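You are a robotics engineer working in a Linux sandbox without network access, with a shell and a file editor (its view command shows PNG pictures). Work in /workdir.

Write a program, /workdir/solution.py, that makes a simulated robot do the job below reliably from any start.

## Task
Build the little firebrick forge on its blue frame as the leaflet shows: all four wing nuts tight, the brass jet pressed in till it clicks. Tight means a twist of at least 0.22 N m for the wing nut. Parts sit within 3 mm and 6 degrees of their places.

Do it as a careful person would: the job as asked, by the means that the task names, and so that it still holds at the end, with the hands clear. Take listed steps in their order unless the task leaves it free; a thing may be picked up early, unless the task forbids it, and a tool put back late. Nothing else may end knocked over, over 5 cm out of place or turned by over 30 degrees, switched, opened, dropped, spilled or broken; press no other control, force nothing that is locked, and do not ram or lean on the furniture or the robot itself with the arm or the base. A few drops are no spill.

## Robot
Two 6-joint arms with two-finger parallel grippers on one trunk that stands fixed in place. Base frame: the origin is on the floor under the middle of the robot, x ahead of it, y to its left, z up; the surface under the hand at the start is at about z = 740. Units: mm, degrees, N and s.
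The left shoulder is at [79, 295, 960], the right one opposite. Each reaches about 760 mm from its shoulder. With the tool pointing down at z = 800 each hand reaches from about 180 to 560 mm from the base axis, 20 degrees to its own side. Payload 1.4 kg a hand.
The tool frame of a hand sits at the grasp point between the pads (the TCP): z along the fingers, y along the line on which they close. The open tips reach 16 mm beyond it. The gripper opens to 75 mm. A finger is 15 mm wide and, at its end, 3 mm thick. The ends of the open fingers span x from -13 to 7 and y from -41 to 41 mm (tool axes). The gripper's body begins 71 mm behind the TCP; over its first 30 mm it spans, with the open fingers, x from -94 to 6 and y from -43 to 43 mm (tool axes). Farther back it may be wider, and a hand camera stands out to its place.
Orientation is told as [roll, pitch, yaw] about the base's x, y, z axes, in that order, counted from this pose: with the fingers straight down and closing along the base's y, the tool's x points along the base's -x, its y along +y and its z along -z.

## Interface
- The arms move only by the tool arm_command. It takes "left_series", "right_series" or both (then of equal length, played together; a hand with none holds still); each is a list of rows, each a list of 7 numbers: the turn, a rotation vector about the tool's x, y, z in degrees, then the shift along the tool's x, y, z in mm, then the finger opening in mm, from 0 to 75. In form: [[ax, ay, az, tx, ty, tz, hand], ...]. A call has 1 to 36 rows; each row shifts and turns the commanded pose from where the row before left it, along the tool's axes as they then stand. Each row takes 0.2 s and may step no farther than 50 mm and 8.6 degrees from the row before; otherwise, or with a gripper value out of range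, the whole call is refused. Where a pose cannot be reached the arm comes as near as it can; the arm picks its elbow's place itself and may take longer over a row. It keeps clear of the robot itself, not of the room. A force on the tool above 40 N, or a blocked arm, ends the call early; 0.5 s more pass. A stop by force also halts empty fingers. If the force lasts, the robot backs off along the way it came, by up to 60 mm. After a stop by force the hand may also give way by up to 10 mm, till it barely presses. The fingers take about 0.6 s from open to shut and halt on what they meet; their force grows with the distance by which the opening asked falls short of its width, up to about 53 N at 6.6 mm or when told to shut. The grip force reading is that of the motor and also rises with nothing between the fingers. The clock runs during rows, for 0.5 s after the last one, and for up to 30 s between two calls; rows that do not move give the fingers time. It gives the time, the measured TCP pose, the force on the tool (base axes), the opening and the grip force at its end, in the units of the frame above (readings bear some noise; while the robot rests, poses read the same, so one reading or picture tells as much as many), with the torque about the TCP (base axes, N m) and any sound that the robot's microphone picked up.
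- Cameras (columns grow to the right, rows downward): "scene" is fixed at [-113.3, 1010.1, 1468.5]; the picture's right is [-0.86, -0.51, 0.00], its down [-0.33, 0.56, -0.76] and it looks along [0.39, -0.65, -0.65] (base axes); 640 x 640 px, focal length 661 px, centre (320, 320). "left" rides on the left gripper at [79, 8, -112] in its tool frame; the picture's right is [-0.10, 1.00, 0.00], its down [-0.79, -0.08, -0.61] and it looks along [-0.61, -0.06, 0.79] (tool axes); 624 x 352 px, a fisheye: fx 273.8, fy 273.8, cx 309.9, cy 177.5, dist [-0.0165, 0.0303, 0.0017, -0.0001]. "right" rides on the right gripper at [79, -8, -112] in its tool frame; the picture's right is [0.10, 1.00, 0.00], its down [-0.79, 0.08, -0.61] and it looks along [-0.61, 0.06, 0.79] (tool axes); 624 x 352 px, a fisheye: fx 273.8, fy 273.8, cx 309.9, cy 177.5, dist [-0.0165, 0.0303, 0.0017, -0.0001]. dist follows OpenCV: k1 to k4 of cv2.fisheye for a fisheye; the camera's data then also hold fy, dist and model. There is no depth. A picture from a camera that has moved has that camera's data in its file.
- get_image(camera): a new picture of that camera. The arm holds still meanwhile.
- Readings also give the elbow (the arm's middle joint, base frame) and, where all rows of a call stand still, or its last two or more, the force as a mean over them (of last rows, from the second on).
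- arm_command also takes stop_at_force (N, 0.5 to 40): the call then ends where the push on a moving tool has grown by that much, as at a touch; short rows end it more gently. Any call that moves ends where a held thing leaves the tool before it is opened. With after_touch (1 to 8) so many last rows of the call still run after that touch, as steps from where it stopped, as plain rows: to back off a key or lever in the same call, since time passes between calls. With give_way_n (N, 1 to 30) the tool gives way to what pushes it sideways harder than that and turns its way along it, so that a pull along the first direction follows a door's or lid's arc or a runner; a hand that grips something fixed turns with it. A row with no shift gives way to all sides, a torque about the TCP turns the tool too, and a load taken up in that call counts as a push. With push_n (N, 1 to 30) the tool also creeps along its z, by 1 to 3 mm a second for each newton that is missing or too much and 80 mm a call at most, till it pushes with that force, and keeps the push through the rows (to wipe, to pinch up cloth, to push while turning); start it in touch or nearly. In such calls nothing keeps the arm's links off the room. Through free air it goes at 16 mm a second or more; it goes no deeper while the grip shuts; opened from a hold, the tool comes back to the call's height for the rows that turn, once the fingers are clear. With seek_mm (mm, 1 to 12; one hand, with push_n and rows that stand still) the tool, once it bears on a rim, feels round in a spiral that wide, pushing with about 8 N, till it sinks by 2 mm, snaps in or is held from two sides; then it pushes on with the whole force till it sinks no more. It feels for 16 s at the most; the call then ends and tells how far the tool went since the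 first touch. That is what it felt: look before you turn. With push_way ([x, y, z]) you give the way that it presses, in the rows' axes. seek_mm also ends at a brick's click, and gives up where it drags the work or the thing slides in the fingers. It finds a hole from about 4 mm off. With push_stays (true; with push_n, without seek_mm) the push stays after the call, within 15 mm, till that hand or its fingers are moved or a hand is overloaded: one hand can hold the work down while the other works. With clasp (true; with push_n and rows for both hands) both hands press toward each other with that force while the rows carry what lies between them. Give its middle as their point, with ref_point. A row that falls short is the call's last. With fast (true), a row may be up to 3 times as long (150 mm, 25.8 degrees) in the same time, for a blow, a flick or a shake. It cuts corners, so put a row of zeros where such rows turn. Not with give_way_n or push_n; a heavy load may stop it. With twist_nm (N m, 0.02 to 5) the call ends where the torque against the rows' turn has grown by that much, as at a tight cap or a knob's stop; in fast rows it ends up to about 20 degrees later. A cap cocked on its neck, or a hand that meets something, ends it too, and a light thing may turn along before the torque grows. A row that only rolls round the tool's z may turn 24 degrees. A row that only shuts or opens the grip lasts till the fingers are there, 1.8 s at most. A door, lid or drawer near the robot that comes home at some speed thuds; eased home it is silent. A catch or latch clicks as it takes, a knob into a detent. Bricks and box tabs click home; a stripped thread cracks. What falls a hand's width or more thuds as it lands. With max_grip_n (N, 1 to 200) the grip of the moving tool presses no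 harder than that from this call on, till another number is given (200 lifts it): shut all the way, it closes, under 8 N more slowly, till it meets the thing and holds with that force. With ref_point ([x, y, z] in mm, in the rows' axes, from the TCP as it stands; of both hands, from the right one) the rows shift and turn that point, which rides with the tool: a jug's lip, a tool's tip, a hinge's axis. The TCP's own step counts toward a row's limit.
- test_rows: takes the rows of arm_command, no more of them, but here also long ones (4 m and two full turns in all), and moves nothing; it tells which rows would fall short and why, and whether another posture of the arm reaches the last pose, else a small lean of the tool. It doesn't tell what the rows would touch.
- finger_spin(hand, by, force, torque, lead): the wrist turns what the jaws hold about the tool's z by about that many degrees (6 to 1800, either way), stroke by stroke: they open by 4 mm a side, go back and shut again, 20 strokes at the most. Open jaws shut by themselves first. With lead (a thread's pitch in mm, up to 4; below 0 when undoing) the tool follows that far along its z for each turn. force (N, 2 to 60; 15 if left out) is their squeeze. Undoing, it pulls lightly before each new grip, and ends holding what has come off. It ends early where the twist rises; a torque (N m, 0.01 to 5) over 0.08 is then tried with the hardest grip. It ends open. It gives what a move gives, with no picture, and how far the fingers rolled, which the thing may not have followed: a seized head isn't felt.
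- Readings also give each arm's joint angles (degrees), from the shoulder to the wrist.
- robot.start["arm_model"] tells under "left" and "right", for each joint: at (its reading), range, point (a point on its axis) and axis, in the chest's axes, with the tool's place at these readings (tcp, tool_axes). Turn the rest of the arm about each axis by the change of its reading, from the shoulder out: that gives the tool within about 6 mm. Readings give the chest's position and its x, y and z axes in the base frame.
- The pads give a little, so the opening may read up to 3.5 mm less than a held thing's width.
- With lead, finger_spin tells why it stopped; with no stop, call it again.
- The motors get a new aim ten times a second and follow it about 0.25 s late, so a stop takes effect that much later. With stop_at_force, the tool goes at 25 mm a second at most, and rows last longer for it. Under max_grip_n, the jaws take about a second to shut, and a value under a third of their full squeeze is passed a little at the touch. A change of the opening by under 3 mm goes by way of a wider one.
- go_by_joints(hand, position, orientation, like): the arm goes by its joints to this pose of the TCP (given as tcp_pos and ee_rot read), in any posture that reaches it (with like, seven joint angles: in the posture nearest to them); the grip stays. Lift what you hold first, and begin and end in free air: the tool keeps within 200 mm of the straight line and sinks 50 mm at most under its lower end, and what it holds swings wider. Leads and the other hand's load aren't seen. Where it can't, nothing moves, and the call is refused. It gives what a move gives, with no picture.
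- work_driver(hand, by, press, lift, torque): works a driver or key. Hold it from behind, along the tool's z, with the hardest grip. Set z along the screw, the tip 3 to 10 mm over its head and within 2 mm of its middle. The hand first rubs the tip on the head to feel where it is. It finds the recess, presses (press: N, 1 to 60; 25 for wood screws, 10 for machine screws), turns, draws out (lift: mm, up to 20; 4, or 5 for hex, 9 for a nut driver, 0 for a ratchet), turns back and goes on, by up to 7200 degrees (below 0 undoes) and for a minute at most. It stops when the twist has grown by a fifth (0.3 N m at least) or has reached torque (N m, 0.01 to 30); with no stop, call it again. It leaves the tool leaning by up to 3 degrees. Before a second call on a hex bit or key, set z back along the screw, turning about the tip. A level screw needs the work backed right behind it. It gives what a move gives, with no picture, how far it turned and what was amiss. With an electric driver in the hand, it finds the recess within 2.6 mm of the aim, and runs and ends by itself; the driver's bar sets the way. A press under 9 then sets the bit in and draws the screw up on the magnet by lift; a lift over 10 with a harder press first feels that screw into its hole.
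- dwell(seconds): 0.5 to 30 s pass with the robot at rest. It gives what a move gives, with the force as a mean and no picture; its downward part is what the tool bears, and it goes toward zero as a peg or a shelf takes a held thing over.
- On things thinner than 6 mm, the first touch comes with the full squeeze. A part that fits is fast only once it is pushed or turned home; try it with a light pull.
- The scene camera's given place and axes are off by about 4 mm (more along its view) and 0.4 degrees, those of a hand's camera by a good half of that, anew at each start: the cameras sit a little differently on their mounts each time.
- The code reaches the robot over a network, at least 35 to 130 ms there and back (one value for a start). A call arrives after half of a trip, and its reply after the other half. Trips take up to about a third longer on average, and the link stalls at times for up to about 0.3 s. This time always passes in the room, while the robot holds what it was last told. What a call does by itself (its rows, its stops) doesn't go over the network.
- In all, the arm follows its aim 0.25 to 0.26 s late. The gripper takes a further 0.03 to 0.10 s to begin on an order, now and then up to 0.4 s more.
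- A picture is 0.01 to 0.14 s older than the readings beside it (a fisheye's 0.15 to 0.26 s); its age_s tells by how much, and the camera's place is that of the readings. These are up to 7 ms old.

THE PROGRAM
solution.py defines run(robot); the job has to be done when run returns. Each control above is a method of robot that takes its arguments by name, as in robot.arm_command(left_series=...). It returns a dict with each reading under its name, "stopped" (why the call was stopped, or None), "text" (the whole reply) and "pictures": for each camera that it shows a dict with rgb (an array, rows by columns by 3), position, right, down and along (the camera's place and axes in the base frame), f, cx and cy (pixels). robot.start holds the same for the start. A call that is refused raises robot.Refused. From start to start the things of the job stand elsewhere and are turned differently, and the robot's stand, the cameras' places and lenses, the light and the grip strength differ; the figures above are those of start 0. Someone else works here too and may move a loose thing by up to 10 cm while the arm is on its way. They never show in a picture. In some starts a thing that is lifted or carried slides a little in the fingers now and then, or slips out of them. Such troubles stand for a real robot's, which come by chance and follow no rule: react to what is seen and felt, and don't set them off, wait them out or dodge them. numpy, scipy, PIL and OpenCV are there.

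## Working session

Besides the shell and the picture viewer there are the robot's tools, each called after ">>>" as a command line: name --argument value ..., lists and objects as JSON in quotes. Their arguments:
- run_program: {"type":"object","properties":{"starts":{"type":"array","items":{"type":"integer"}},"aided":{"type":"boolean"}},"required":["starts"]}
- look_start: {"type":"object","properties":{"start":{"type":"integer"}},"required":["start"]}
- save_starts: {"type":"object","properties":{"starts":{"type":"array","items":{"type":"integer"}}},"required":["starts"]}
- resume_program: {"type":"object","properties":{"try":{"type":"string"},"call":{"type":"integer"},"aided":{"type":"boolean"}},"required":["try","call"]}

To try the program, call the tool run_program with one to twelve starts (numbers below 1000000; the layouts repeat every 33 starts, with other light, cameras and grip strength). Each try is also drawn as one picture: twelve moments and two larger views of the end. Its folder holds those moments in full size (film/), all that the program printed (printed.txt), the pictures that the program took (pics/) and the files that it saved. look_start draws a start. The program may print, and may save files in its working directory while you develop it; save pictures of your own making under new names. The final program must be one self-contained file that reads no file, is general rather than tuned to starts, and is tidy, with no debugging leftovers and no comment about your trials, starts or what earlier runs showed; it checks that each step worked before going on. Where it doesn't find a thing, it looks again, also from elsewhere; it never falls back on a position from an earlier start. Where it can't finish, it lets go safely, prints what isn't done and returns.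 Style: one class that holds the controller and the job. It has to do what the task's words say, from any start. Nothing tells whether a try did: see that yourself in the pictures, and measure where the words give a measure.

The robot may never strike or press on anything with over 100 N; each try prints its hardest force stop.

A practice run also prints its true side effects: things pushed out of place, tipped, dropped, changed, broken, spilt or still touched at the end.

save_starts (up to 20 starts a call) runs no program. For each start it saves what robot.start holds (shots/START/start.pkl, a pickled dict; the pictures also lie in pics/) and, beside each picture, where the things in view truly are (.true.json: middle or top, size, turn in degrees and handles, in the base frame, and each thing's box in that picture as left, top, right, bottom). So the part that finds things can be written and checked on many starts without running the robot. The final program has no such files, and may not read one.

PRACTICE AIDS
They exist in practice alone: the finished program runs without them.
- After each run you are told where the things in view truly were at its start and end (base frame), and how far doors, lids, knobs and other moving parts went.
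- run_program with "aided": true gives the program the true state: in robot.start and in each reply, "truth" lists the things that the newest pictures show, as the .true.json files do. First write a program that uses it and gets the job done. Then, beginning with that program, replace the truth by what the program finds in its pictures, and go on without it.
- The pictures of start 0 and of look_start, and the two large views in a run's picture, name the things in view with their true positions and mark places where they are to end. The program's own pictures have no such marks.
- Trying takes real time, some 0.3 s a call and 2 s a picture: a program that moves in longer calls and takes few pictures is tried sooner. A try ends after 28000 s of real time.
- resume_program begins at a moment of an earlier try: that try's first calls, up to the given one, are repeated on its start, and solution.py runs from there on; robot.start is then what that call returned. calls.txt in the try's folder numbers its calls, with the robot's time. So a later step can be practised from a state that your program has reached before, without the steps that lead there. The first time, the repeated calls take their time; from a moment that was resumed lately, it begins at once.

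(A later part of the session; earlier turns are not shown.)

```bash
cd /workdir && cat src/f_find.py
```

```text
    # ------------------------------------------------------------ finding

    def of_kind(self, *kinds):
        return [thing for thing in self.things if thing.kind in kinds]

    def missing(self, *kinds):
        return sum(COUNTS[kind] for kind in kinds) - len(self.of_kind(*kinds))

    def remember(self):
        return (self.covariance.copy(), [arm.errors.copy() for arm in self.arms],
                {thing: thing.pose for thing in self.things})

    def recall(self, memory):
        covariance, errors, poses = memory
        self.covariance, self.things = covariance.copy(), list(poses)
        for thing in poses:
            thing.pose = poses[thing]
        for arm, kept in zip(self.arms, errors):
            arm.errors = kept.copy()
            self.refresh(arm)

    def revisit(self, views):
        """Goes through earlier views, with the arms in the filter as they stood for each."""
        now = Record(reply=self.reply, aims=[arm.aim for arm in self.arms])
        for view in [*views, now]:
            for arm, aim in zip(self.arms, view.aims):
                arm.aim = aim
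            self.take_readings(view.reply)
            if view is not now:
                yield view
                self.place_view(view)

    def sight_all(self, view):
        """Fits everything in the view: the largest first, and last what may have moved."""
        def rank(thing):
            away = norm(self.where(thing)[:3, 3] - view.camera[:3, 3])
            return thing.doubt.any(), away / SHAPES[thing.kind].radius

        log = []
        for thing in sorted(self.things, key=rank):
            held = thing.parent in self.arms
            if held and thing.parent is not view.arm:
                continue
            before = self.remember() if thing.doubt.any() else None
            fit = self.sight(view, thing, thing.doubt + held * SLIP / 50)
            if fit and not fit.good and fit.count > 40:
                fit = self.sight(view, thing, SLIP if held else SHOVE + thing.doubt, .6)
                log.append('~')
            if before and fit and fit.met < .66 and fit.count > 40 and (held or thing.kind == 'nut'):
                fit = self.second_guess(view, thing, before, max(fit.met + .08, .64)) or fit
                log.append('?')
            thing.fit = fit
            if fit and (fit.good or fit.count > 25):
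                thing.misses = 0 if fit.good or fit.filled > .6 else thing.misses + 1
                if before or held or not fit.good or thing.kind == 'frame':
                    log.append('%s%s %d %.2f %.2f' % (thing.kind, '' if fit.good else '!', fit.count, fit.met, fit.filled))
                thing.doubt *= not fit.good
        self.trace('  see', *log)

    def second_guess(self, view, thing, before, enough):
        """Tries a poorly fitting thing as if it had swung in the fingers or turned on the spot."""
        pose, pad = before[2][thing], shift(z=10)
        if thing.parent in self.arms:
            poses = pad @ turn('y', [-42, -28, -14, 0, 14, 28, 42]) @ inverse(pad) @ pose
            return self.best_fit(view, thing, poses, SLIP / 2, enough, before)
        poses = pose @ turn('z', np.arange(0, 180, 22.5))
        return self.best_fit(view, thing, poses, thing.doubt + spread(0, 0, 0, 10), enough, before)

    def best_fit(self, view, thing, poses, doubt, enough, before):
        """Fits a thing from each of the poses and learns from the best fit, if that is enough."""
        best, kept = None, self.remember()
        for pose in poses:
            self.recall(before)
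            thing.pose = pose
            fit = self.sight(view, thing, doubt, enough)
            if fit and fit.good:
                best, kept, enough = fit, self.remember(), fit.met
        self.recall(kept)
        return best

    def put_as_seen(self, view, thing, pose):
        """Takes a thing to be about where it shows in the view, wherever that truly is."""
        self.put(thing, pose, spread(60, .05, .03, 250 / SHAPES[thing.kind].radius + 2))
        camera, G = self.camera(view.arm)
        M = inverse(camera) @ pose
        ray = unit(inverse(M)[:3, 3])
        self.learn(self.gain(thing) - adjoint(inverse(M)) @ G,
                   np.pad(np.eye(3) - np.outer(ray, ray), (0, 3))
                   / (2 + SHAPES[thing.kind].radius / 40) ** 2, np.zeros(6))

    def confirm(self, thing, poses, views, belief=0.):
        """Tries the thing at each of the poses and keeps the one that the views bear out best."""
        before, best, enough = self.remember(), None, .5
        middle = apply(poses[0], SHAPES[thing.kind].centre)
        views = sorted((view for view in views if in_picture(
            view.lens, project(view.lens, apply(inverse(view.camera), middle)))),
            key=lambda view: norm(view.camera[:3, 3] - middle))[:7]
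        for pose in poses:
            fits = []
            for view in self.revisit(views):
                if not fits:
                    self.put_as_seen(view, thing, pose)
                fits.append(self.sight(view, thing))
            met = ((sum(fit.met * fit.count for fit in fits if fit and fit.good) + 30 * belief)
                   / (sum(fit.count for fit in fits if fit) + 30))
            self.trace('confirm', thing.kind, pose[:2, 3], '%.2f' % met)
            if met > enough:
                best, enough = self.remember(), met
            self.recall(before)
        self.recall(best or before)
        return enough if best else 0

    def mask(self, views, but=None):
        for view in views:
            view.free = uncovered(view, [(form, T, grow + 3)
                                         for form, T, grow in self.blockers(view, but)])

    def candidates(self, kind, views, points, stance):
        """Poses at which a thing of this kind seems to be, the likeliest first."""
        form = SHAPES[kind]
        score, yaws = match(views, form, stance, points)
        score[self.table_margin(points) < 8] = 0

        def rule_out(form, pose, margin):
            level = points + (apply(pose, form.middles[0])[2] - TABLE_Z) * EZ
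            score[distance(form.solids[:1], apply(inverse(pose), level)) < margin] = 0

        for thing in self.things:
            rule_out(SHAPES[thing.kind], self.where(thing), 5)
        while score.max() > .22:
            k = np.unravel_index(score.argmax(), score.shape)
            pose = shift(*points[k]) @ turn('z', yaws[k]) @ stance
            self.trace('candidate', kind, pose[:2, 3], yaws[k], '%.2f' % score.max())
            yield pose, score.max()
            rule_out(form, pose, 18)

    def whole_table(self):
        return grid((self.table.front - 30, self.table.back),
                    (self.table.right, self.table.left + 30))

    def find_frame(self):
        """Finds the frame with each arm in turn, which takes the worst errors out of both."""
        frame = self.frame = self.add_thing('frame', np.eye(4), 0 * PICTURE_NOISE)
        points, blue = grid((150, 850), (-400, 500)), list(COLOURS).index('blue')
        for arm in self.arms:
            views = sorted((view for view in self.views if view.arm is arm),
                           key=lambda view: -(CHANCES[blue, view.tones] > .97).sum())
            self.mask(views, frame)
            before, tries = self.remember(), []
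            for count, wrist in itertools.product((1, 3), (0, 1.2, -1.2, 2.2, -2.2)):
                self.recall(before)
                arm.errors += wrist * ERROR_CAUSES[:, 3]
                placed = list(self.revisit(views[:5]))
                score, yaws = match(placed[:count], SHAPES['frame'], np.eye(4), points)
                k = np.unravel_index(score.argmax(), score.shape)
                poses = shift(*points[k]) @ turn('z', yaws[k] + np.arange(0, 360, 90))
                tries.append((self.confirm(frame, poses, placed), self.remember()))
                if tries[-1][0] > .74:
                    break
            met, best = max(tries, key=lambda found: found[0])
            if not met:
                self.things.remove(frame)
                return False
            self.recall(best)
        for view in self.revisit(self.views):
            self.sight(view, frame)
        return True

    def find_table(self):
        """Finds the table's front edge, and its right end, where a wall stands."""
        points = grid((100, 650), (-850, 400))[::-1, ::-1]
        self.mask(self.views)
        wood = chart(self.views, 0, points)
        xs, ys = points[:, 0, 0], points[0, :, 1]
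        front = end_of_wood(xs[xs < 450], np.percentile(wood[xs < 450][:, ys > -450], 75, 1))
        right = end_of_wood(ys[ys < -300], np.percentile(wood[xs > front][:, ys < -300], 75, 0))
        self.table = Record(front=front, back=front + TABLE_DEPTH,
                            right=right, left=right + TABLE_LENGTH)

    def find_leaflet(self):
        """Finds the sloping board by its rim, which is pale on its inner side only."""
        form, pale = SHAPES['leaflet'], list(COLOURS).index('pale')
        rim = form.edges[::16, :3]
        inward = 12 * unit(np.cross(form.edges[::16, 3:6], 1.7 * EX - EZ))
        x, y, yaw = np.mgrid[480:self.table.back - 150:12, -100:650:12, -10:11:5].reshape(3, -1)
        poses = shift(x, y, TABLE_Z) @ turn('z', yaw)
        score = (chart(self.views, pale, apply(poses, rim + inward))
                 - .7 * chart(self.views, pale, apply(poses, rim - inward))).mean(1)
        leaflet = self.add_thing('leaflet', poses[score.argmax()], spread(15, .05, .03, 4))
        self.confirm(leaflet, poses[np.argsort(-score)[:3]], self.views)

    def is_bored(self, pose, views):
        spots = apply(pose, grid((-9, 10), (-9, 10)) * (1, 1, 0) + 32 * EZ)
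        shades = []
        for view in views:
            local = apply(inverse(view.camera), np.vstack(
                [spots + along * pose[:3, 0] for along in (0, -35, 35)]))
            pixels = project(view.lens, local)
            hole, *beside = sample(view.rgb, pixels).reshape(3, -1).mean(1)
            if sample(view.free, pixels / 4).min() > .5:
                shades.append(hole / np.mean(beside))
        return bool(shades and np.median(shades) < .85)

    def find(self, kind, views, points):
        """Looks in the views for the things of a kind whose places are not known."""
        kinds = ('flat', 'bored') if kind in ('flat', 'bored') else (kind,)
        if not self.missing(*kinds):
            return
        self.mask(views)
        stance = shift(*-SHAPES[kind].centre[:2], 14 * (kind == 'pipe'))
        for pose, score in itertools.islice(self.candidates(kind, views, points, stance),
                                            self.missing(*kinds) + 4):
            name = kinds[len(kinds) > 1 and self.is_bored(pose, views)]
            if self.missing(name):
                thing = self.add_thing(name, pose, 0 * PICTURE_NOISE)
                if not self.confirm(thing, [pose], views, 1.25 * score):
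                    self.things.remove(thing)
            if not self.missing(*kinds):
                break

    def trace(self, *words):
        pass

    def checkpoint(self, name):
        pass
```

```bash
cd /workdir && cat src/g_move.py src/h_plan.py
```

```text
    # ------------------------------------------------------------ planning ways

    def posture(self, arm, tools):
        """The joint readings at which the tool truly has these poses, and their spare range."""
        q, spare = backward(arm.base, inverse(self.foot(arm)) @ tools)
        q = q - arm.errors[OFFSET]
        return q, np.minimum(spare, np.minimum(q - JOINT_LOW, JOINT_HIGH - q).min(-1) + 2)

    def tool_at(self, arm, q):
        return self.foot(arm) @ forward(arm.base, q + arm.errors[OFFSET])

    def obstacles(self, arm, but=(), partner=True):
        table = self.table
        room = [(TRUNK, np.eye(4)), (SLAB, shift(z=TABLE_Z)),
                (SLAB, shift(y=table.right + 8) @ turn('x', -90)),
                (SLAB, shift(table.back) @ turn('y', -90))]
        return (room + partner * self.arm_bodies(self.other(arm))
                + [(SHAPES[t.kind], self.where(t)) for t in self.things
                   if t is not arm.held and t not in but])

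    def clearance(self, arm, tools, opening, obstacles, load=None, far=15.):
        """For each tool pose, how far the arm and its load (shape, pose in hand) keep off."""
        links = link_poses(arm.base, backward(arm.base, tools)[0])[1:4]
        palm, *fingers = self.hand_bodies(tools, opening)
        bodies = ([(*finger, 0) for finger in fingers] + [(*palm, 3), (CAMERA_ARM, tools, 2)]
                  + [(*link, 5) for link in zip(ARM_LINKS[1:], links[1:])])
        if load:
            bodies.append((load[0], tools @ load[1], 0))
        least = np.full(len(tools), far)
        for form, poses, extra in bodies:
            middles = apply(poses, form.centre[None])[:, 0]
            for other, pose in obstacles:
                near = (least > -8) & (norm(middles - apply(pose, other.centre))
                                       < form.radius + other.radius + far)
                if near.any():
                    least[near] = np.minimum(
                        least[near], gaps(form, poses[near], other, pose, far + extra) - extra)
        return least

    def route(self, arm, goal, partner=True):
        """Postures that lead to the goal pose with nothing in the way, or None."""
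        obstacles = self.obstacles(arm, partner=partner)
        load = arm.held and (SHAPES[arm.held.kind], arm.held.pose)

        def room(q):
            return self.clearance(arm, self.tool_at(arm, q), arm.opening, obstacles, load, 20.)

        ends = np.array([arm.tool, goal])
        nodes = self.posture(arm, ends)[0]
        tight = room(nodes)
        stops = [tool_pose(arm.base, q[0], reach, z, tilt, q[5]) for q in nodes for reach, z, tilt
                 in ((420, 930, 10), (270, 990, 0), (430, 1040, 25), (330, 1110, 30))]
        for (end, q), up in itertools.product(zip(ends, nodes), (30, 65, 105, 145, 190)):
            pivot = shift(*end[:3, 3]) @ turn('z', q[0])
            raised = shift(z=up) @ pivot @ turn('y', np.arange(0, -50, -7)) @ inverse(pivot) @ end
            stops.append(raised[(self.posture(arm, raised)[1] > 1).argmax()])
        q, spare = self.posture(arm, np.array(stops))
        nodes = np.vstack([nodes, q[(spare > 0) & (room(q) > min(tight.min() - 2, 4))]])
        lengths = np.abs((nodes[:, None] - nodes) * (1.3, 1.5, 1.2, .5, 1, 1)).max(2) + 12
        costs, checked = lengths.copy(), set()
        while True:
            way = cheapest_way(costs)
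            if way is None:
                return None
            legs = set(zip(way, way[1:])) - checked
            if not legs:
                return nodes[way]
            i, j = max(legs, key=lambda leg: (leg[1] == 1, leg[0] == 0))
            q = np.linspace(nodes[i], nodes[j], int(lengths[i, j] / 3))
            free, off = room(q), np.abs(q[:, None] - nodes[:2]).max(2)
            liked, needed = (np.minimum((tight - 2 + off * slope).min(1), most)
                             for slope, most in ((.5, 16), (.05, 4)))
            costs[i, j] += np.inf if any(free < needed) else max(0, *(liked - free)) ** 2
            checked.add((i, j))

    # ------------------------------------------------------------ moving

    def order(self, arm, q):
        """The joint angles to command for a posture, allowing for the weight that bends the arm."""
        load = self.load_torques(arm, q)
        return (q - load / STIFFNESS
                - arm.errors[GIVE] * (own_weight_torques(arm.base, q) + load))

    def play(self, orders, **options):
        """Sends rows of joint angles for one arm or both. Tells whether they ran to their end."""
        present = {arm: backward(arm.base, arm.aim)[0] for arm in orders}
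        lead = max(len(line(arm.aim, forward(arm.base, orders[arm][0]), 25.)) for arm in orders)
        orders = {arm: [*np.linspace(present[arm], rows[0], lead + 1)[1:-1], *rows]
                  for arm, rows in orders.items()}
        count = max(len(rows) for rows in orders.values())
        for part in np.array_split(np.arange(count), -(-count // 36)):
            series = {}
            for arm, rows in orders.items():
                poses = [arm.aim, *forward(arm.base, np.take(rows, part, 0, mode='clip'))]
                steps = [step_between(A, B) for A, B in zip(poses, poses[1:])]
                series[arm.hand + '_series'] = [
                    np.r_[step[3:] / DEG, step[:3], arm.grip].round(5).tolist() for step in steps]
                arm.aim = poses[-1]
            reply = self.robot.arm_command(**series, **options)
            self.take_readings(reply)
            self.listen(reply)
            if reply['stopped']:
                self.trace('stop', reply['stopped'])
                for arm in orders:
                    arm.aim = forward(arm.base, arm.q)
                    self.anchor(arm)
                    self.check_grip(arm)
                return False
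        return True

    def listen(self, reply):
        """Notes the snap of the jet going home, and the pop of its coming out again."""
        sound = str(reply.get('heard'))
        if sound.rfind('snap') != sound.rfind('pop'):
            self.clicked = sound.rfind('snap') > sound.rfind('pop')

    def rows(self, arm, path, pace, least=2, start=None):
        """Rows that lead from the present command, or from start, through these postures."""
        orders = np.array([self.order(arm, q) for q in path])
        if start is None:
            start = backward(arm.base, arm.aim)[0]
        return eased(orders + np.linspace(start - orders[0], 0, len(path)), pace, least)

    def rows_along(self, arm, way, pace):
        rows = [None]
        for a, b in zip(way, way[1:]):
            rows += list(self.rows(arm, np.linspace(a, b, 16), pace, start=rows[-1]))
        return rows[1:]

    def travel(self, goals):
        """Takes one arm or both through free air to their goal poses."""
        ways = {arm: self.route(arm, goal, len(goals) == 1) for arm, goal in goals.items()}
        if any(way is None for way in ways.values()):
            raise Setback('no free way')
        if not self.play({arm: self.rows_along(arm, way, 45) for arm, way in ways.items()}):
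            raise Setback(self.reply['stopped'])
        for arm in goals:
            if (np.abs(self.strain(arm)) > FRICTION + .8).any():
                self.trace('  excess', self.strain(arm))
                self.anchor(arm)
                self.trace('  then', self.strain(arm))

    def anchor(self, arm):
        """Makes sure that the robot's commanded pose is the one that is kept here."""
        R = arm.aim @ DOWN
        angles = np.arctan2(R[2, 1], R[2, 2]), -np.arcsin(R[2, 0]), np.arctan2(R[1, 0], R[0, 0])
        try:
            reply = self.robot.go_by_joints(
                hand=arm.hand, position=R[:3, 3].tolist(), orientation=np.degrees(angles).tolist(),
                like=self.reply[arm.hand + '_joint angles'])
        except self.robot.Refused as refusal:
            self.trace('  anchor refused', refusal)
            reply = self.robot.dwell(seconds=.5)
        self.take_readings(reply)

    @staticmethod
    def home(arm):
        return tool_pose(arm.base, 12 + 24 * arm.side, 225, 990)

    def reach(self, arm, goal):
        """Takes a hand to the goal, with the other one out of the way."""
        idle = self.other(arm)
        if norm((idle.tool - self.home(idle))[:3, 3]) > 30:
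            self.travel({idle: self.home(idle)})
        self.travel({arm: goal})

    def straight_rows(self, arm, goal, pace=14., least=2, start=None):
        """Rows for a straight move, each joint led by as much as its friction holds it back."""
        start = arm.tool if start is None else start
        path, spare = self.posture(arm, np.array([start, *line(start, goal)]))
        if spare[-1] < min(spare[0] - .5, -2):
            raise Setback('the place is out of reach')
        orders = np.array([self.order(arm, q) for q in path])
        return eased(orders, pace, least) + .9 * np.clip(path[-1] - path[0], -FRICTION, FRICTION)

    def glide(self, arm, goal, pace=14.):
        return self.play({arm: self.straight_rows(arm, goal, pace)})

    def lift(self, arm, height, pace=14.):
        """Raises a hand by that much, or as far as it can."""
        poses = shift(z=np.linspace(height, 0, 12)) @ arm.tool
        spare = self.posture(arm, poses)[1]
        self.glide(arm, poses[(spare >= min(spare[-1], -1)).argmax()], pace)

    @staticmethod
    def thrust(arm, point, force):
        """What has to be added to the joints' command for a force at a point."""
        return joint_torques(arm.base, arm.q, point, force) / STIFFNESS

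    def relax(self, arm):
        self.play({arm: [arm.q + arm.lag / 2, arm.q]})

    def settle(self, arm, goal, within, point=FINGERTIP, height=1.3, twist=1.5):
        """Corrects the command till a point of the tool is where it is at the goal pose.

        The last bit is left to the wrist, whose joints move in the smallest jerks.
        """
        for count in range(7):
            miss = apply(goal, point) - apply(arm.tool, point)
            spin = (arm.tool[:3, :3] @ step_between(arm.tool, goal)[3:])[2] / DEG
            loose = 1 + count / 6
            if max(norm(miss[:2]) / within, abs(miss[2]) / height, abs(spin) / twist) < loose:
                break
            if abs(miss[2]) > height * loose or norm(miss[:2]) > 3:
                change = .8 * np.diff(self.posture(arm, np.array([arm.tool, goal]))[0], axis=0)[0]
            else:
                level = shift(*apply(arm.tool, point))
                J = adjoint(inverse(level) @ arm.tool) @ jacobian(arm.base, arm.q)
                J = J[[0, 1, 5], 3:] * [[1 / within], [1 / within], [1 / DEG / twist]]
                change = np.r_[0, 0, 0, 1.1 * np.linalg.solve(
                    J.T @ J + .2 * np.eye(3), J.T @ np.r_[miss[:2] / within, spin / twist])]
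            strain = self.strain(arm)
            lead = .7 * np.clip(2 * change, -FRICTION, FRICTION)
            wanted = change + np.where((lead - strain) * change > .05, lead, strain)
            change = np.clip(wanted, -.6 - 1.5 * FRICTION, .6 + 1.5 * FRICTION) - strain
            if np.abs(change).max() < .02:
                break
            self.play({arm: [arm.q + arm.lag + change]})
        self.trace('  settle', count, miss, spin)
        return norm(apply(goal, point) - apply(arm.tool, point))

    def grip(self, arm, opening, **options):
        arm.grip = float(np.clip(opening, 0, 75))
        self.play({arm: [arm.q + arm.lag]}, **options)

    def look(self, arm):
        """Takes a picture with a hand's camera."""
        picture = self.robot.get_image(camera=arm.hand)['pictures'][arm.hand]
        self.views = self.views[-23:] + [self.make_view(arm, picture)]
        return self.views[-1]

    def observe(self, arm, moved=None, doubt=SHOVE):
        """Looks, and tells whether a thing that may have moved by about the doubt was seen."""
        if moved:
            moved.doubt += doubt
        self.sight_all(self.look(arm))
        return bool(moved and moved.fit and moved.fit.good)

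    def survey(self):
        """Looks over the table with both hands and finds everything on it."""
        self.things, self.views = [], []
        for pair in SURVEY:
            self.travel({arm: tool_pose(arm.base, bearing, reach, 990, tilt,
                                        roll + self.dice.uniform(-20, 20) * min(self.whim, 1))
                         for arm, (bearing, reach, tilt, roll) in zip(self.arms, pair)})
            for arm in self.arms:
                self.sight_fingers(self.look(arm))
        if not self.find_frame():
            raise Setback('the frame is not to be seen')
        self.find_table()
        self.find_leaflet()
        for kind in SHAPES:
            self.find(kind, self.views, self.whole_table())
            if kind == 'bar':
                for view in self.revisit(self.views):
                    self.sight_all(view)
        self.surveyed = True

    def look_at(self, spot, size):
        """Looks with a free hand, from somewhere near, at an area of that size around a spot."""
        points, plans = spot + circle(size, 0)[:-1:8], []
        bodies = [(SHAPES[t.kind], self.where(t), -1.) for t in self.things]
        for arm in self.arms:
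            bearing = np.degrees(np.arctan2(*(spot - arm.base)[1::-1]))
            choices = self.dice.uniform((bearing - 25, 260, 830, 0, -70),
                                        (bearing + 25, 600, 1020, 45, 70), (150, 5))
            tools = np.array([tool_pose(arm.base, *choice) for choice in choices])
            tools = tools[(self.posture(arm, tools)[1] > 4) & (arm.held is None)]
            tools = tools[self.clearance(arm, tools, 75, self.obstacles(arm, partner=False),
                                         far=30.) > 29]
            for tool in tools:
                back = inverse(tool @ CAMERA[arm.hand])
                local = apply(back, points)
                hand = [(*body, 2.) for body in self.hand_bodies(tool, 75)]
                shown = (in_picture(self.views[0].lens, project(self.views[0].lens, local))
                         & ~hidden(local, [(form, back @ T, grow) for form, T, grow in bodies + hand]))
                plans.append((shown.mean() / max(norm(local).mean(), 230), arm, tool))
        for _, arm, tool in sorted(plans, key=lambda plan: -plan[0])[:1]:
            arm.grip = arm.opening = 75
            self.reach(arm, tool)
            self.observe(arm)

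    def search(self, kind, last):
        """Looks for a missing thing around where it was last, and then all over the table."""
        spots = self.whole_table()[35:-50:55, 45:-20:55].reshape(-1, 3)
        near = np.r_[last[:2], TABLE_Z] + np.vstack([np.zeros((2, 3)), circle(90, 0)[:-1:14]])
        for count, spot in enumerate([*near, *spots[np.argsort(norm(spots - last))]]):
            if not self.missing(kind):
                return
            self.trace('SEARCH', kind, spot)
            self.look_at(spot + 10 * EZ, 60)
            if count:
                self.find(kind, self.views[-min(count + 1, 4):],
                          grid(*(spot[:2, None] + (-220, 220))))
        if self.missing(kind):
            raise Setback(f'a {kind} is not to be found')

    # ------------------------------------------------------------ choosing holds

    def merits(self, arm, tools, way, opening, obstacles, least=1.5, leeway=1.):
        """How good each tool pose is to come down to by this way; -inf if it won't do."""
        stack = way[:, None] @ tools
        q, spare = self.posture(arm, stack)
        spare, room = spare.min(0), np.full(len(tools), 9.)
        for poses in stack:
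            live = (spare > leeway) & (room > least)
            if live.any():
                room[live] = np.minimum(room[live], self.clearance(arm, poses[live], opening,
                                                                   obstacles, far=9.))
        merit = (room + .3 * np.minimum(spare, 12)
                 - (q[0, :, 4] / 35) ** 2 - (q[0, :, 5] / 110) ** 2)
        return np.where((spare > leeway) & (room > least), merit, -np.inf)

    def options(self, arm, kind, poses, way, slack, but=(), wanted=True, more=()):
        """For each hold of a part, the merit and the tool pose at the best of these poses."""
        hold = HOLDS[kind]
        tools = poses[:, None] @ hold.poses
        wanted = np.broadcast_to(wanted, tools.shape[:2])
        merit = np.full(tools.shape[:2], -np.inf)
        merit[wanted] = self.merits(arm, tools[wanted], way, hold.width + slack,
                                    [*self.obstacles(arm, but, partner=False), *more])
        return merit.max(0), tools[merit.argmax(0), np.arange(len(hold.poses))]

    def pickups(self, arm, thing, wanted=True, but=(), more=()):
        hold = HOLDS[thing.kind]
        return self.options(arm, thing.kind, self.where(thing) @ hold.headings, hold.way, 14,
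                            [thing, *but], wanted, more)

    def askew(self, arm, thing, but=()):
        """Like pickups, for a far brick that the closing fingers have to turn their way."""
        hold, form, pose = HOLDS[thing.kind], SHAPES[thing.kind], self.where(thing)
        tips = apply(hold.poses, FINGERTIP[None])[:, 0]
        obstacles = self.obstacles(arm, [thing, *but], partner=False)
        angles = np.tile([10, 20, 28, 35, 42, -10, -20, -28, -35, -42], 2)[:, None]
        turned = (pose @ turn('z', np.repeat([0, 180], 10)[:, None]) @ shift(*tips.T)
                  @ turn('z', angles) @ shift(*-tips.T))
        tools = turned @ hold.poses
        merit = self.merits(arm, tools.reshape(-1, 4, 4), hold.way, 75, obstacles + [(form, pose)])
        live = np.flatnonzero(merit > -np.inf)
        for other in obstacles[2:]:
            merit[live[gaps(form, turned.reshape(-1, 4, 4)[live], *other, 3.) < 2]] -= 50
        merit = merit.reshape(len(angles), -1) - np.abs(angles) / 5
        return merit.max(0), tools[merit.argmax(0), np.arange(len(tips))]

    def free_spots(self, thing, arms, reserved):
        """Free poses on the table for a thing, those that suit these arms best first."""
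        form = SHAPES[thing.kind]
        x, y, yaw = np.mgrid[self.table.front + 30:640:25, -520:600:25,
                             0:form.period or 1:30].reshape(3, -1)
        poses = shift(x, y, TABLE_Z) @ turn('z', yaw)
        cost = norm(poses[:, :2, 3] - self.where(thing)[:2, 3]) / 250
        for arm in arms:
            out = poses[:, :2, 3] - arm.base[:2]
            radial = np.abs((unit(out) * poses[:, :2, 0]).sum(1))
            cost += ((norm(out) - 350) / 90) ** 2 - radial * bool(form.period)
        cost[self.table_margin(apply(poses, form.hull[:8])).min(1) < 15] = np.inf
        cost[y < self.table.right + 100] = np.inf
        others = [(SHAPES[t.kind], self.where(t)) for t in self.things if t is not thing]
        for other, pose in others + reserved:
            live = np.flatnonzero(cost < 12)
            room = gaps(form, poses[live], other, pose, 70.)
            cost[live] += np.where(room < 20, np.inf, (70 - room) / 70 * other.high[2] / 80)
        while cost.min() < 12:
            best = cost.argmin()
            yield poses[best]
            cost[np.hypot(x - x[best], y - y[best]) + np.abs(yaw - yaw[best]) < 45] = np.inf

    def choose_site(self):
        """Where to build so that both hands reach: the pose, and the things that are in the way."""
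        start = self.where(self.frame)
        yaw = heading(start) - np.clip(wrap(heading(start), 90), -26, 26)
        farthest = 400 + 25 * np.sin(yaw * DEG) ** 2
        x, y = np.mgrid[max(self.table.front + 100, 350):farthest + 21:10, -40:81:10].reshape(2, -1)
        sites = shift(x, y, TABLE_Z) @ turn('z', yaw)
        cost = (norm(sites[:, :2, 3] - start[:2, 3]) / 300 + (y / 60) ** 4
                + (np.maximum(x - farthest + 20, 0) / 35) ** 2)
        sweeps = np.array([[start @ motion(step_between(start, site) * part)
                            for part in np.linspace(.15, 1, 7)] for site in sites])
        blocked = {}
        for thing in self.things:
            if thing is not self.frame:
                room = gaps(FORGE, sweeps.reshape(-1, 4, 4), SHAPES[thing.kind],
                            self.where(thing), 40.).reshape(len(sites), -1)
                blocked[thing] = room.min(1) < 9
                fixed = thing.kind in ('rest', 'pipe', 'leaflet')
                cost += blocked[thing] * (100 if fixed else 1) + fixed * (40 - room[:, -1]) / 20
        best = cost.argmin()
        return sweeps[best], [thing for thing in blocked if blocked[thing][best]]

    def stud_holds(self, site):
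        """For each hand a tool pose, in the frame's axes, on one of two opposite studs."""
        hold, start, found = HOLDS['stud'], self.where(self.frame), {}
        for arm, stud in itertools.product(self.arms, STUDS):
            tools = ((shift(*stud) @ hold.headings)[:, None] @ hold.poses).reshape(-1, 4, 4)
            merit = np.tile(hold.merits, len(hold.headings))
            for pose in (start, site):
                obstacles = self.obstacles(arm, [self.frame], False) + [(SHAPES['frame'], pose)]
                merit = merit + self.merits(arm, pose @ tools, hold.way, 36, obstacles)
            found[arm, stud] = merit.max(), tools[merit.argmax()]
        pairs = [{arm: found[arm, (arm.side * x, arm.side * y)] for arm in self.arms}
                 for x, y in STUDS if apply(site, np.array([x, y, 0]))[1] > site[1, 3]]
        best = max(pairs, key=lambda pair: sum(merit for merit, _ in pair.values()))
        if min(merit for merit, _ in best.values()) == -np.inf:
            raise Setback('the frame is out of reach')
        return {arm: tool for arm, (_, tool) in best.items()}
```

```bash
cd /workdir && cat src/i_handle.py
```

```text
    # ------------------------------------------------------------ picking up and putting down

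    def check_grip(self, arm):
        thing = arm.held
        if thing and arm.opening < HOLDS[thing.kind].width - 5:
            arm.held = None
            self.attach(thing, None)
            thing.misses = 9
            raise Setback(f'the {thing.kind} is not in the hand')

    def pick(self, arm, thing, tool, opening):
        """Takes a thing, with the hand at the tool pose, and lifts it."""
        hold = HOLDS[thing.kind]
        grasp = inverse(self.where(thing)) @ tool
        self.trace('PICK', thing.kind, arm.hand, tool[:3, 3], 'tilt %.0f' % (180 - lean(tool)), apply(grasp, FINGERTIP), self.posture(arm, tool)[0])
        arm.grip = arm.opening = min(opening, 75)
        self.reach(arm, shift(z=hold.rise) @ tool)
        if not self.observe(arm, thing) or norm((self.where(thing) @ grasp - tool)[:3, 3]) > 10:
            thing.misses += 2
            raise Setback(f'the {thing.kind} is not where it was')
        self.settle(arm, shift(z=hold.rise - 4) @ self.where(thing) @ grasp, 2.5, height=6, twist=3)
        self.glide(arm, shift(z=1) @ self.where(thing) @ grasp)
        if SHAPES[thing.kind].radius < 50 or thing.kind == 'bar':
            self.observe(arm, thing, NUDGE)
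        if self.settle(arm, self.where(thing) @ grasp, 1 + SHAPES[thing.kind].radius / 50) > 7:
            raise Setback(f'the hand does not get down to the {thing.kind}')
        self.grip(arm, 0, max_grip_n=200)
        self.trace('  grip', arm.opening)
        if arm.opening > hold.width + 4:
            thing.doubt += SHOVE
            raise Setback(f'the fingers have caught the {thing.kind} badly')
        self.attach(thing, arm)
        self.square_up(thing)
        arm.held = thing
        self.check_grip(arm)
        self.lift(arm, hold.rise)
        self.inspect(arm, SLIP / 4)

    def square_up(self, thing):
        """Allows for the closing fingers having centred a thing and turned it their way."""
        pose, pad = thing.pose, shift(*FINGERTIP)
        spin = np.cross(pose[:3, 2], pose[:3, 2] * (1, 0, 1))
        if thing.kind != 'nut' and SHAPES[thing.kind].period:
            spin = np.arcsin(np.cross(pose[:3, 1], EY)) * np.sign(pose[1, 1])
        pose = pad @ motion(np.r_[0, 0, 0, spin]) @ inverse(pad) @ pose
        thing.pose = shift(y=-apply(pose, SHAPES[thing.kind].centre)[1]) @ pose

    def inspect(self, arm, doubt=SLIP / 16):
        """Checks that the hand still holds its thing, and sees how."""
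        self.check_grip(arm)
        before = arm.held.pose
        seen = self.observe(arm, arm.held, doubt)
        d = step_between(before, arm.held.pose)
        self.trace('  inhand', d[:3], d[3:] / DEG)
        return seen

    def aligned(self, thing, target):
        """The target pose, turned as the thing's symmetry allows to be nearest to the thing."""
        yaw = heading(inverse(target) @ self.where(thing))
        if thing.kind == 'nut' or not SHAPES[thing.kind].period:
            return target @ turn('z', yaw)
        return target @ turn('z', yaw - wrap(yaw, 180))

    def misfit(self, thing, target):
        """How far a thing is off the target, in mm and degrees, in the target's axes."""
        goal = self.aligned(thing, target)
        step = step_between(goal, self.where(thing)).reshape(2, 3) @ (inverse(target) @ goal)[:3, :3].T
        return step[0], step[1] / DEG

    def tool_for(self, arm, target, up=0.):
        return shift(z=up) @ self.aligned(arm.held, target) @ inverse(arm.held.pose)

    def landing(self, arm, target, way):
        """The best tool pose to put the held thing at the target by this way, or None."""
        kind = arm.held.kind
        tools = alike(kind, target) @ inverse(arm.held.pose)
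        merit = self.merits(arm, tools, way, HOLDS[kind].width + 4,
                            self.obstacles(arm, partner=False), -1.5, -1)
        return tools[merit.argmax()] if merit.max() > -np.inf else None

    def bring(self, arm, target, way):
        """Carries the held thing to the top of a way that leads down to the target."""
        tool = self.landing(arm, target, way)
        if tool is None:
            raise Setback(f'the {arm.held.kind} sits badly in the hand')
        self.trace('BRING', target[:3, 3], self.posture(arm, tool)[0])
        self.reach(arm, way[-1] @ tool)
        self.inspect(arm, SLIP / 4)

    def hover(self, arm, target, up, within, height=1.3):
        """Holds the thing that far above the target."""
        goal, form = self.tool_for(arm, target, up), SHAPES[arm.held.kind]
        if norm(step_between(arm.tool, goal) * (1, 1, 1, 100, 100, 100)) > 7:
            self.glide(arm, goal)
        self.settle(arm, goal, within, arm.held.pose[:3, 3], height, within / form.high[0] / DEG)

    def sink(self, arm, target, heights, force):
        """Takes the thing to these heights above the target in turn, and presses it down."""
        poses = [arm.tool] + [self.tool_for(arm, target, up) for up in heights]
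        rows = [row for start, goal in zip(poses, poses[1:])
                for row in self.straight_rows(arm, goal, 9., start=start)]
        press = self.thrust(arm, self.where(arm.held)[:3, 3], -force * EZ)
        self.play({arm: [*rows, rows[-1] + press / 2, rows[-1] + press]})
        self.inspect(arm)

    def release(self, arm, parent=None):
        """Lets the held thing go where it stands and draws the hand up."""
        thing, hold, obstacles = arm.held, HOLDS[arm.held.kind], self.obstacles(arm)
        self.relax(arm)
        room = {slack: self.clearance(arm, hold.way @ arm.tool, arm.opening + slack, obstacles,
                                      far=4.).min() for slack in (4.5, 8, 12, 16)}
        self.attach(thing, parent)
        arm.held = None
        self.grip(arm, arm.opening + max(slack for slack in room if room[slack] > room[4.5] - .5))
        self.lift(arm, hold.rise, 10.)
        thing.doubt = spread(1.5, 1, 1.5, 1.5)
        self.trace('  released', arm.opening)

    def set_down(self, arm, spot):
        thing = arm.held
        self.bring(arm, spot, course(25 * EZ))
        self.hover(arm, spot, 4, 3, 2.5)
        self.sink(arm, spot, [-1.5], 1.5)
        self.release(arm)
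        self.observe(arm)
        self.level(thing, TABLE_Z)

    def put_aside(self, arm):
        for spot in self.free_spots(arm.held, [arm], [(FORGE, self.where(self.frame))]):
            if self.landing(arm, spot, course(25 * EZ)) is not None:
                return self.set_down(arm, spot)
        raise Setback(f'no room to put the {arm.held.kind} down')

    def empty_hands(self):
        for arm in self.arms:
            if arm.held:
                self.put_aside(arm)

    def level(self, thing, z):
        """Takes in that a thing stands flat at this height, unless it is seen not to."""
        pose = self.where(thing)
        if lean(pose) < 5 and abs(pose[2, 3] - z) < 3:
            step = step_between(pose, shift(*pose[:2, 3], z) @ turn('z', heading(pose)))
            information = np.diag([0, 0, 25, 1e5, 1e5, 0])
            self.unsettle(thing, spread(.1, .3, .5, 0))
            self.learn(self.gain(thing), information, information @ step)

    def park(self, thing, wanted=None, sweep=()):
        """Moves a thing to a free spot, if it can; wanted tells each arm's holds to be allowed."""
        hold = HOLDS[thing.kind]
        reserved = [(FORGE, pose) for pose in (self.where(self.frame), *sweep)]
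        wanted = wanted or dict.fromkeys(self.arms, hold.merits > -2)
        for search, opening in ((self.pickups, hold.width + 14), (self.askew, 75)):
            found = {arm: search(arm, thing) for arm in self.arms}
            for arm in sorted(self.arms, key=lambda arm: -(found[arm][0] + hold.merits).max()):
                merit, tools = found[arm]
                if merit.max() == -np.inf:
                    continue
                taker = arm if wanted[arm].any() else self.other(arm)
                for spot in itertools.islice(self.free_spots(thing, {arm, taker}, reserved), 24):
                    poses = alike(thing.kind, spot)
                    total = merit + hold.merits + self.options(
                        arm, thing.kind, poses, hold.way, 14, [thing], merit > -np.inf)[0]
                    if total.max() > -np.inf and -np.inf < self.options(
                            taker, thing.kind, poses, hold.way, 20, [thing], wanted[taker],
                            reserved[-1:])[0].max():
                        self.trace('PARK', thing.kind, spot[:2, 3], total.max())
                        self.pick(arm, thing, tools[total.argmax()], opening)
                        self.set_down(arm, spot)
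                        return True
        return False

    def loose(self, *kinds):
        """The parts, of these kinds or of all, that are not built in."""
        return [thing for thing in self.of_kind(*kinds or HOLDS) if thing not in self.built]

    def plan_fetch(self, kind, target, way, but=()):
        """The best merit, arm, part and tool pose for a place, and the holds that suit the place."""
        hold, plans, wanted = HOLDS[kind], [(-np.inf, None, None, None)], {}
        astray = [part for part in self.loose(kind) if norm((self.where(part) - target)[:3, 3]) < 40]
        for arm in self.arms:
            there = hold.merits + self.options(arm, kind, alike(kind, target), way, 4,
                                               [*but, *astray])[0]
            wanted[arm] = there > -np.inf
            for thing in astray or self.loose(kind):
                merit, tools = self.pickups(arm, thing, wanted[arm], but)
                merit += there + self.whim * self.dice.normal(size=len(merit))
                plans.append((merit.max(), arm, thing, tools[merit.argmax()]))
        return *max(plans, key=lambda plan: plan[0]), wanted

    def make_way(self, kind, target, way, wanted):
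        """Moves a part that cannot be fetched as it lies, or else a thing that hinders that."""
        parts = sorted(self.loose(kind), key=lambda thing: self.where(thing)[0, 3])
        if np.any([*wanted.values()]) and any(self.park(part, wanted) for part in parts):
            return True
        spots = np.array([target, *map(self.where, parts)])[:, :2, 3]
        others = sorted(self.loose(), key=lambda thing: norm(
            self.where(thing)[:2, 3] - spots).min() - SHAPES[thing.kind].radius / 2)
        for hindrances in [[other] for other in others[:6]] + [others[:3], others[:5]]:
            if (self.plan_fetch(kind, target, way, hindrances)[0] > -np.inf or any(
                    self.askew(arm, part, hindrances)[0].max() > self.askew(arm, part)[0].max() + 99
                    for arm in self.arms for part in parts)):
                if any(self.park(other, sweep=[self.where(other), self.where(self.frame)])
                       for other in hindrances):
                    return True
        return False

    def fetch(self, kind, target, way):
        """Gets a loose part of this kind into a hand that can put it at the target."""
        for arm in self.arms:
            if arm.held and arm.held.kind == kind:
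                return arm
        self.empty_hands()
        for _ in range(5):
            merit, arm, thing, tool, wanted = self.plan_fetch(kind, target, way)
            self.trace('FETCH', kind, merit, [int(wanted[arm].sum()) for arm in self.arms])
            if merit > -np.inf:
                self.pick(arm, thing, tool, HOLDS[kind].width + 14)
                return arm
            if not self.make_way(kind, target, way, wanted):
                break
        raise Setback(f'no way to bring a {kind} to its place')
```

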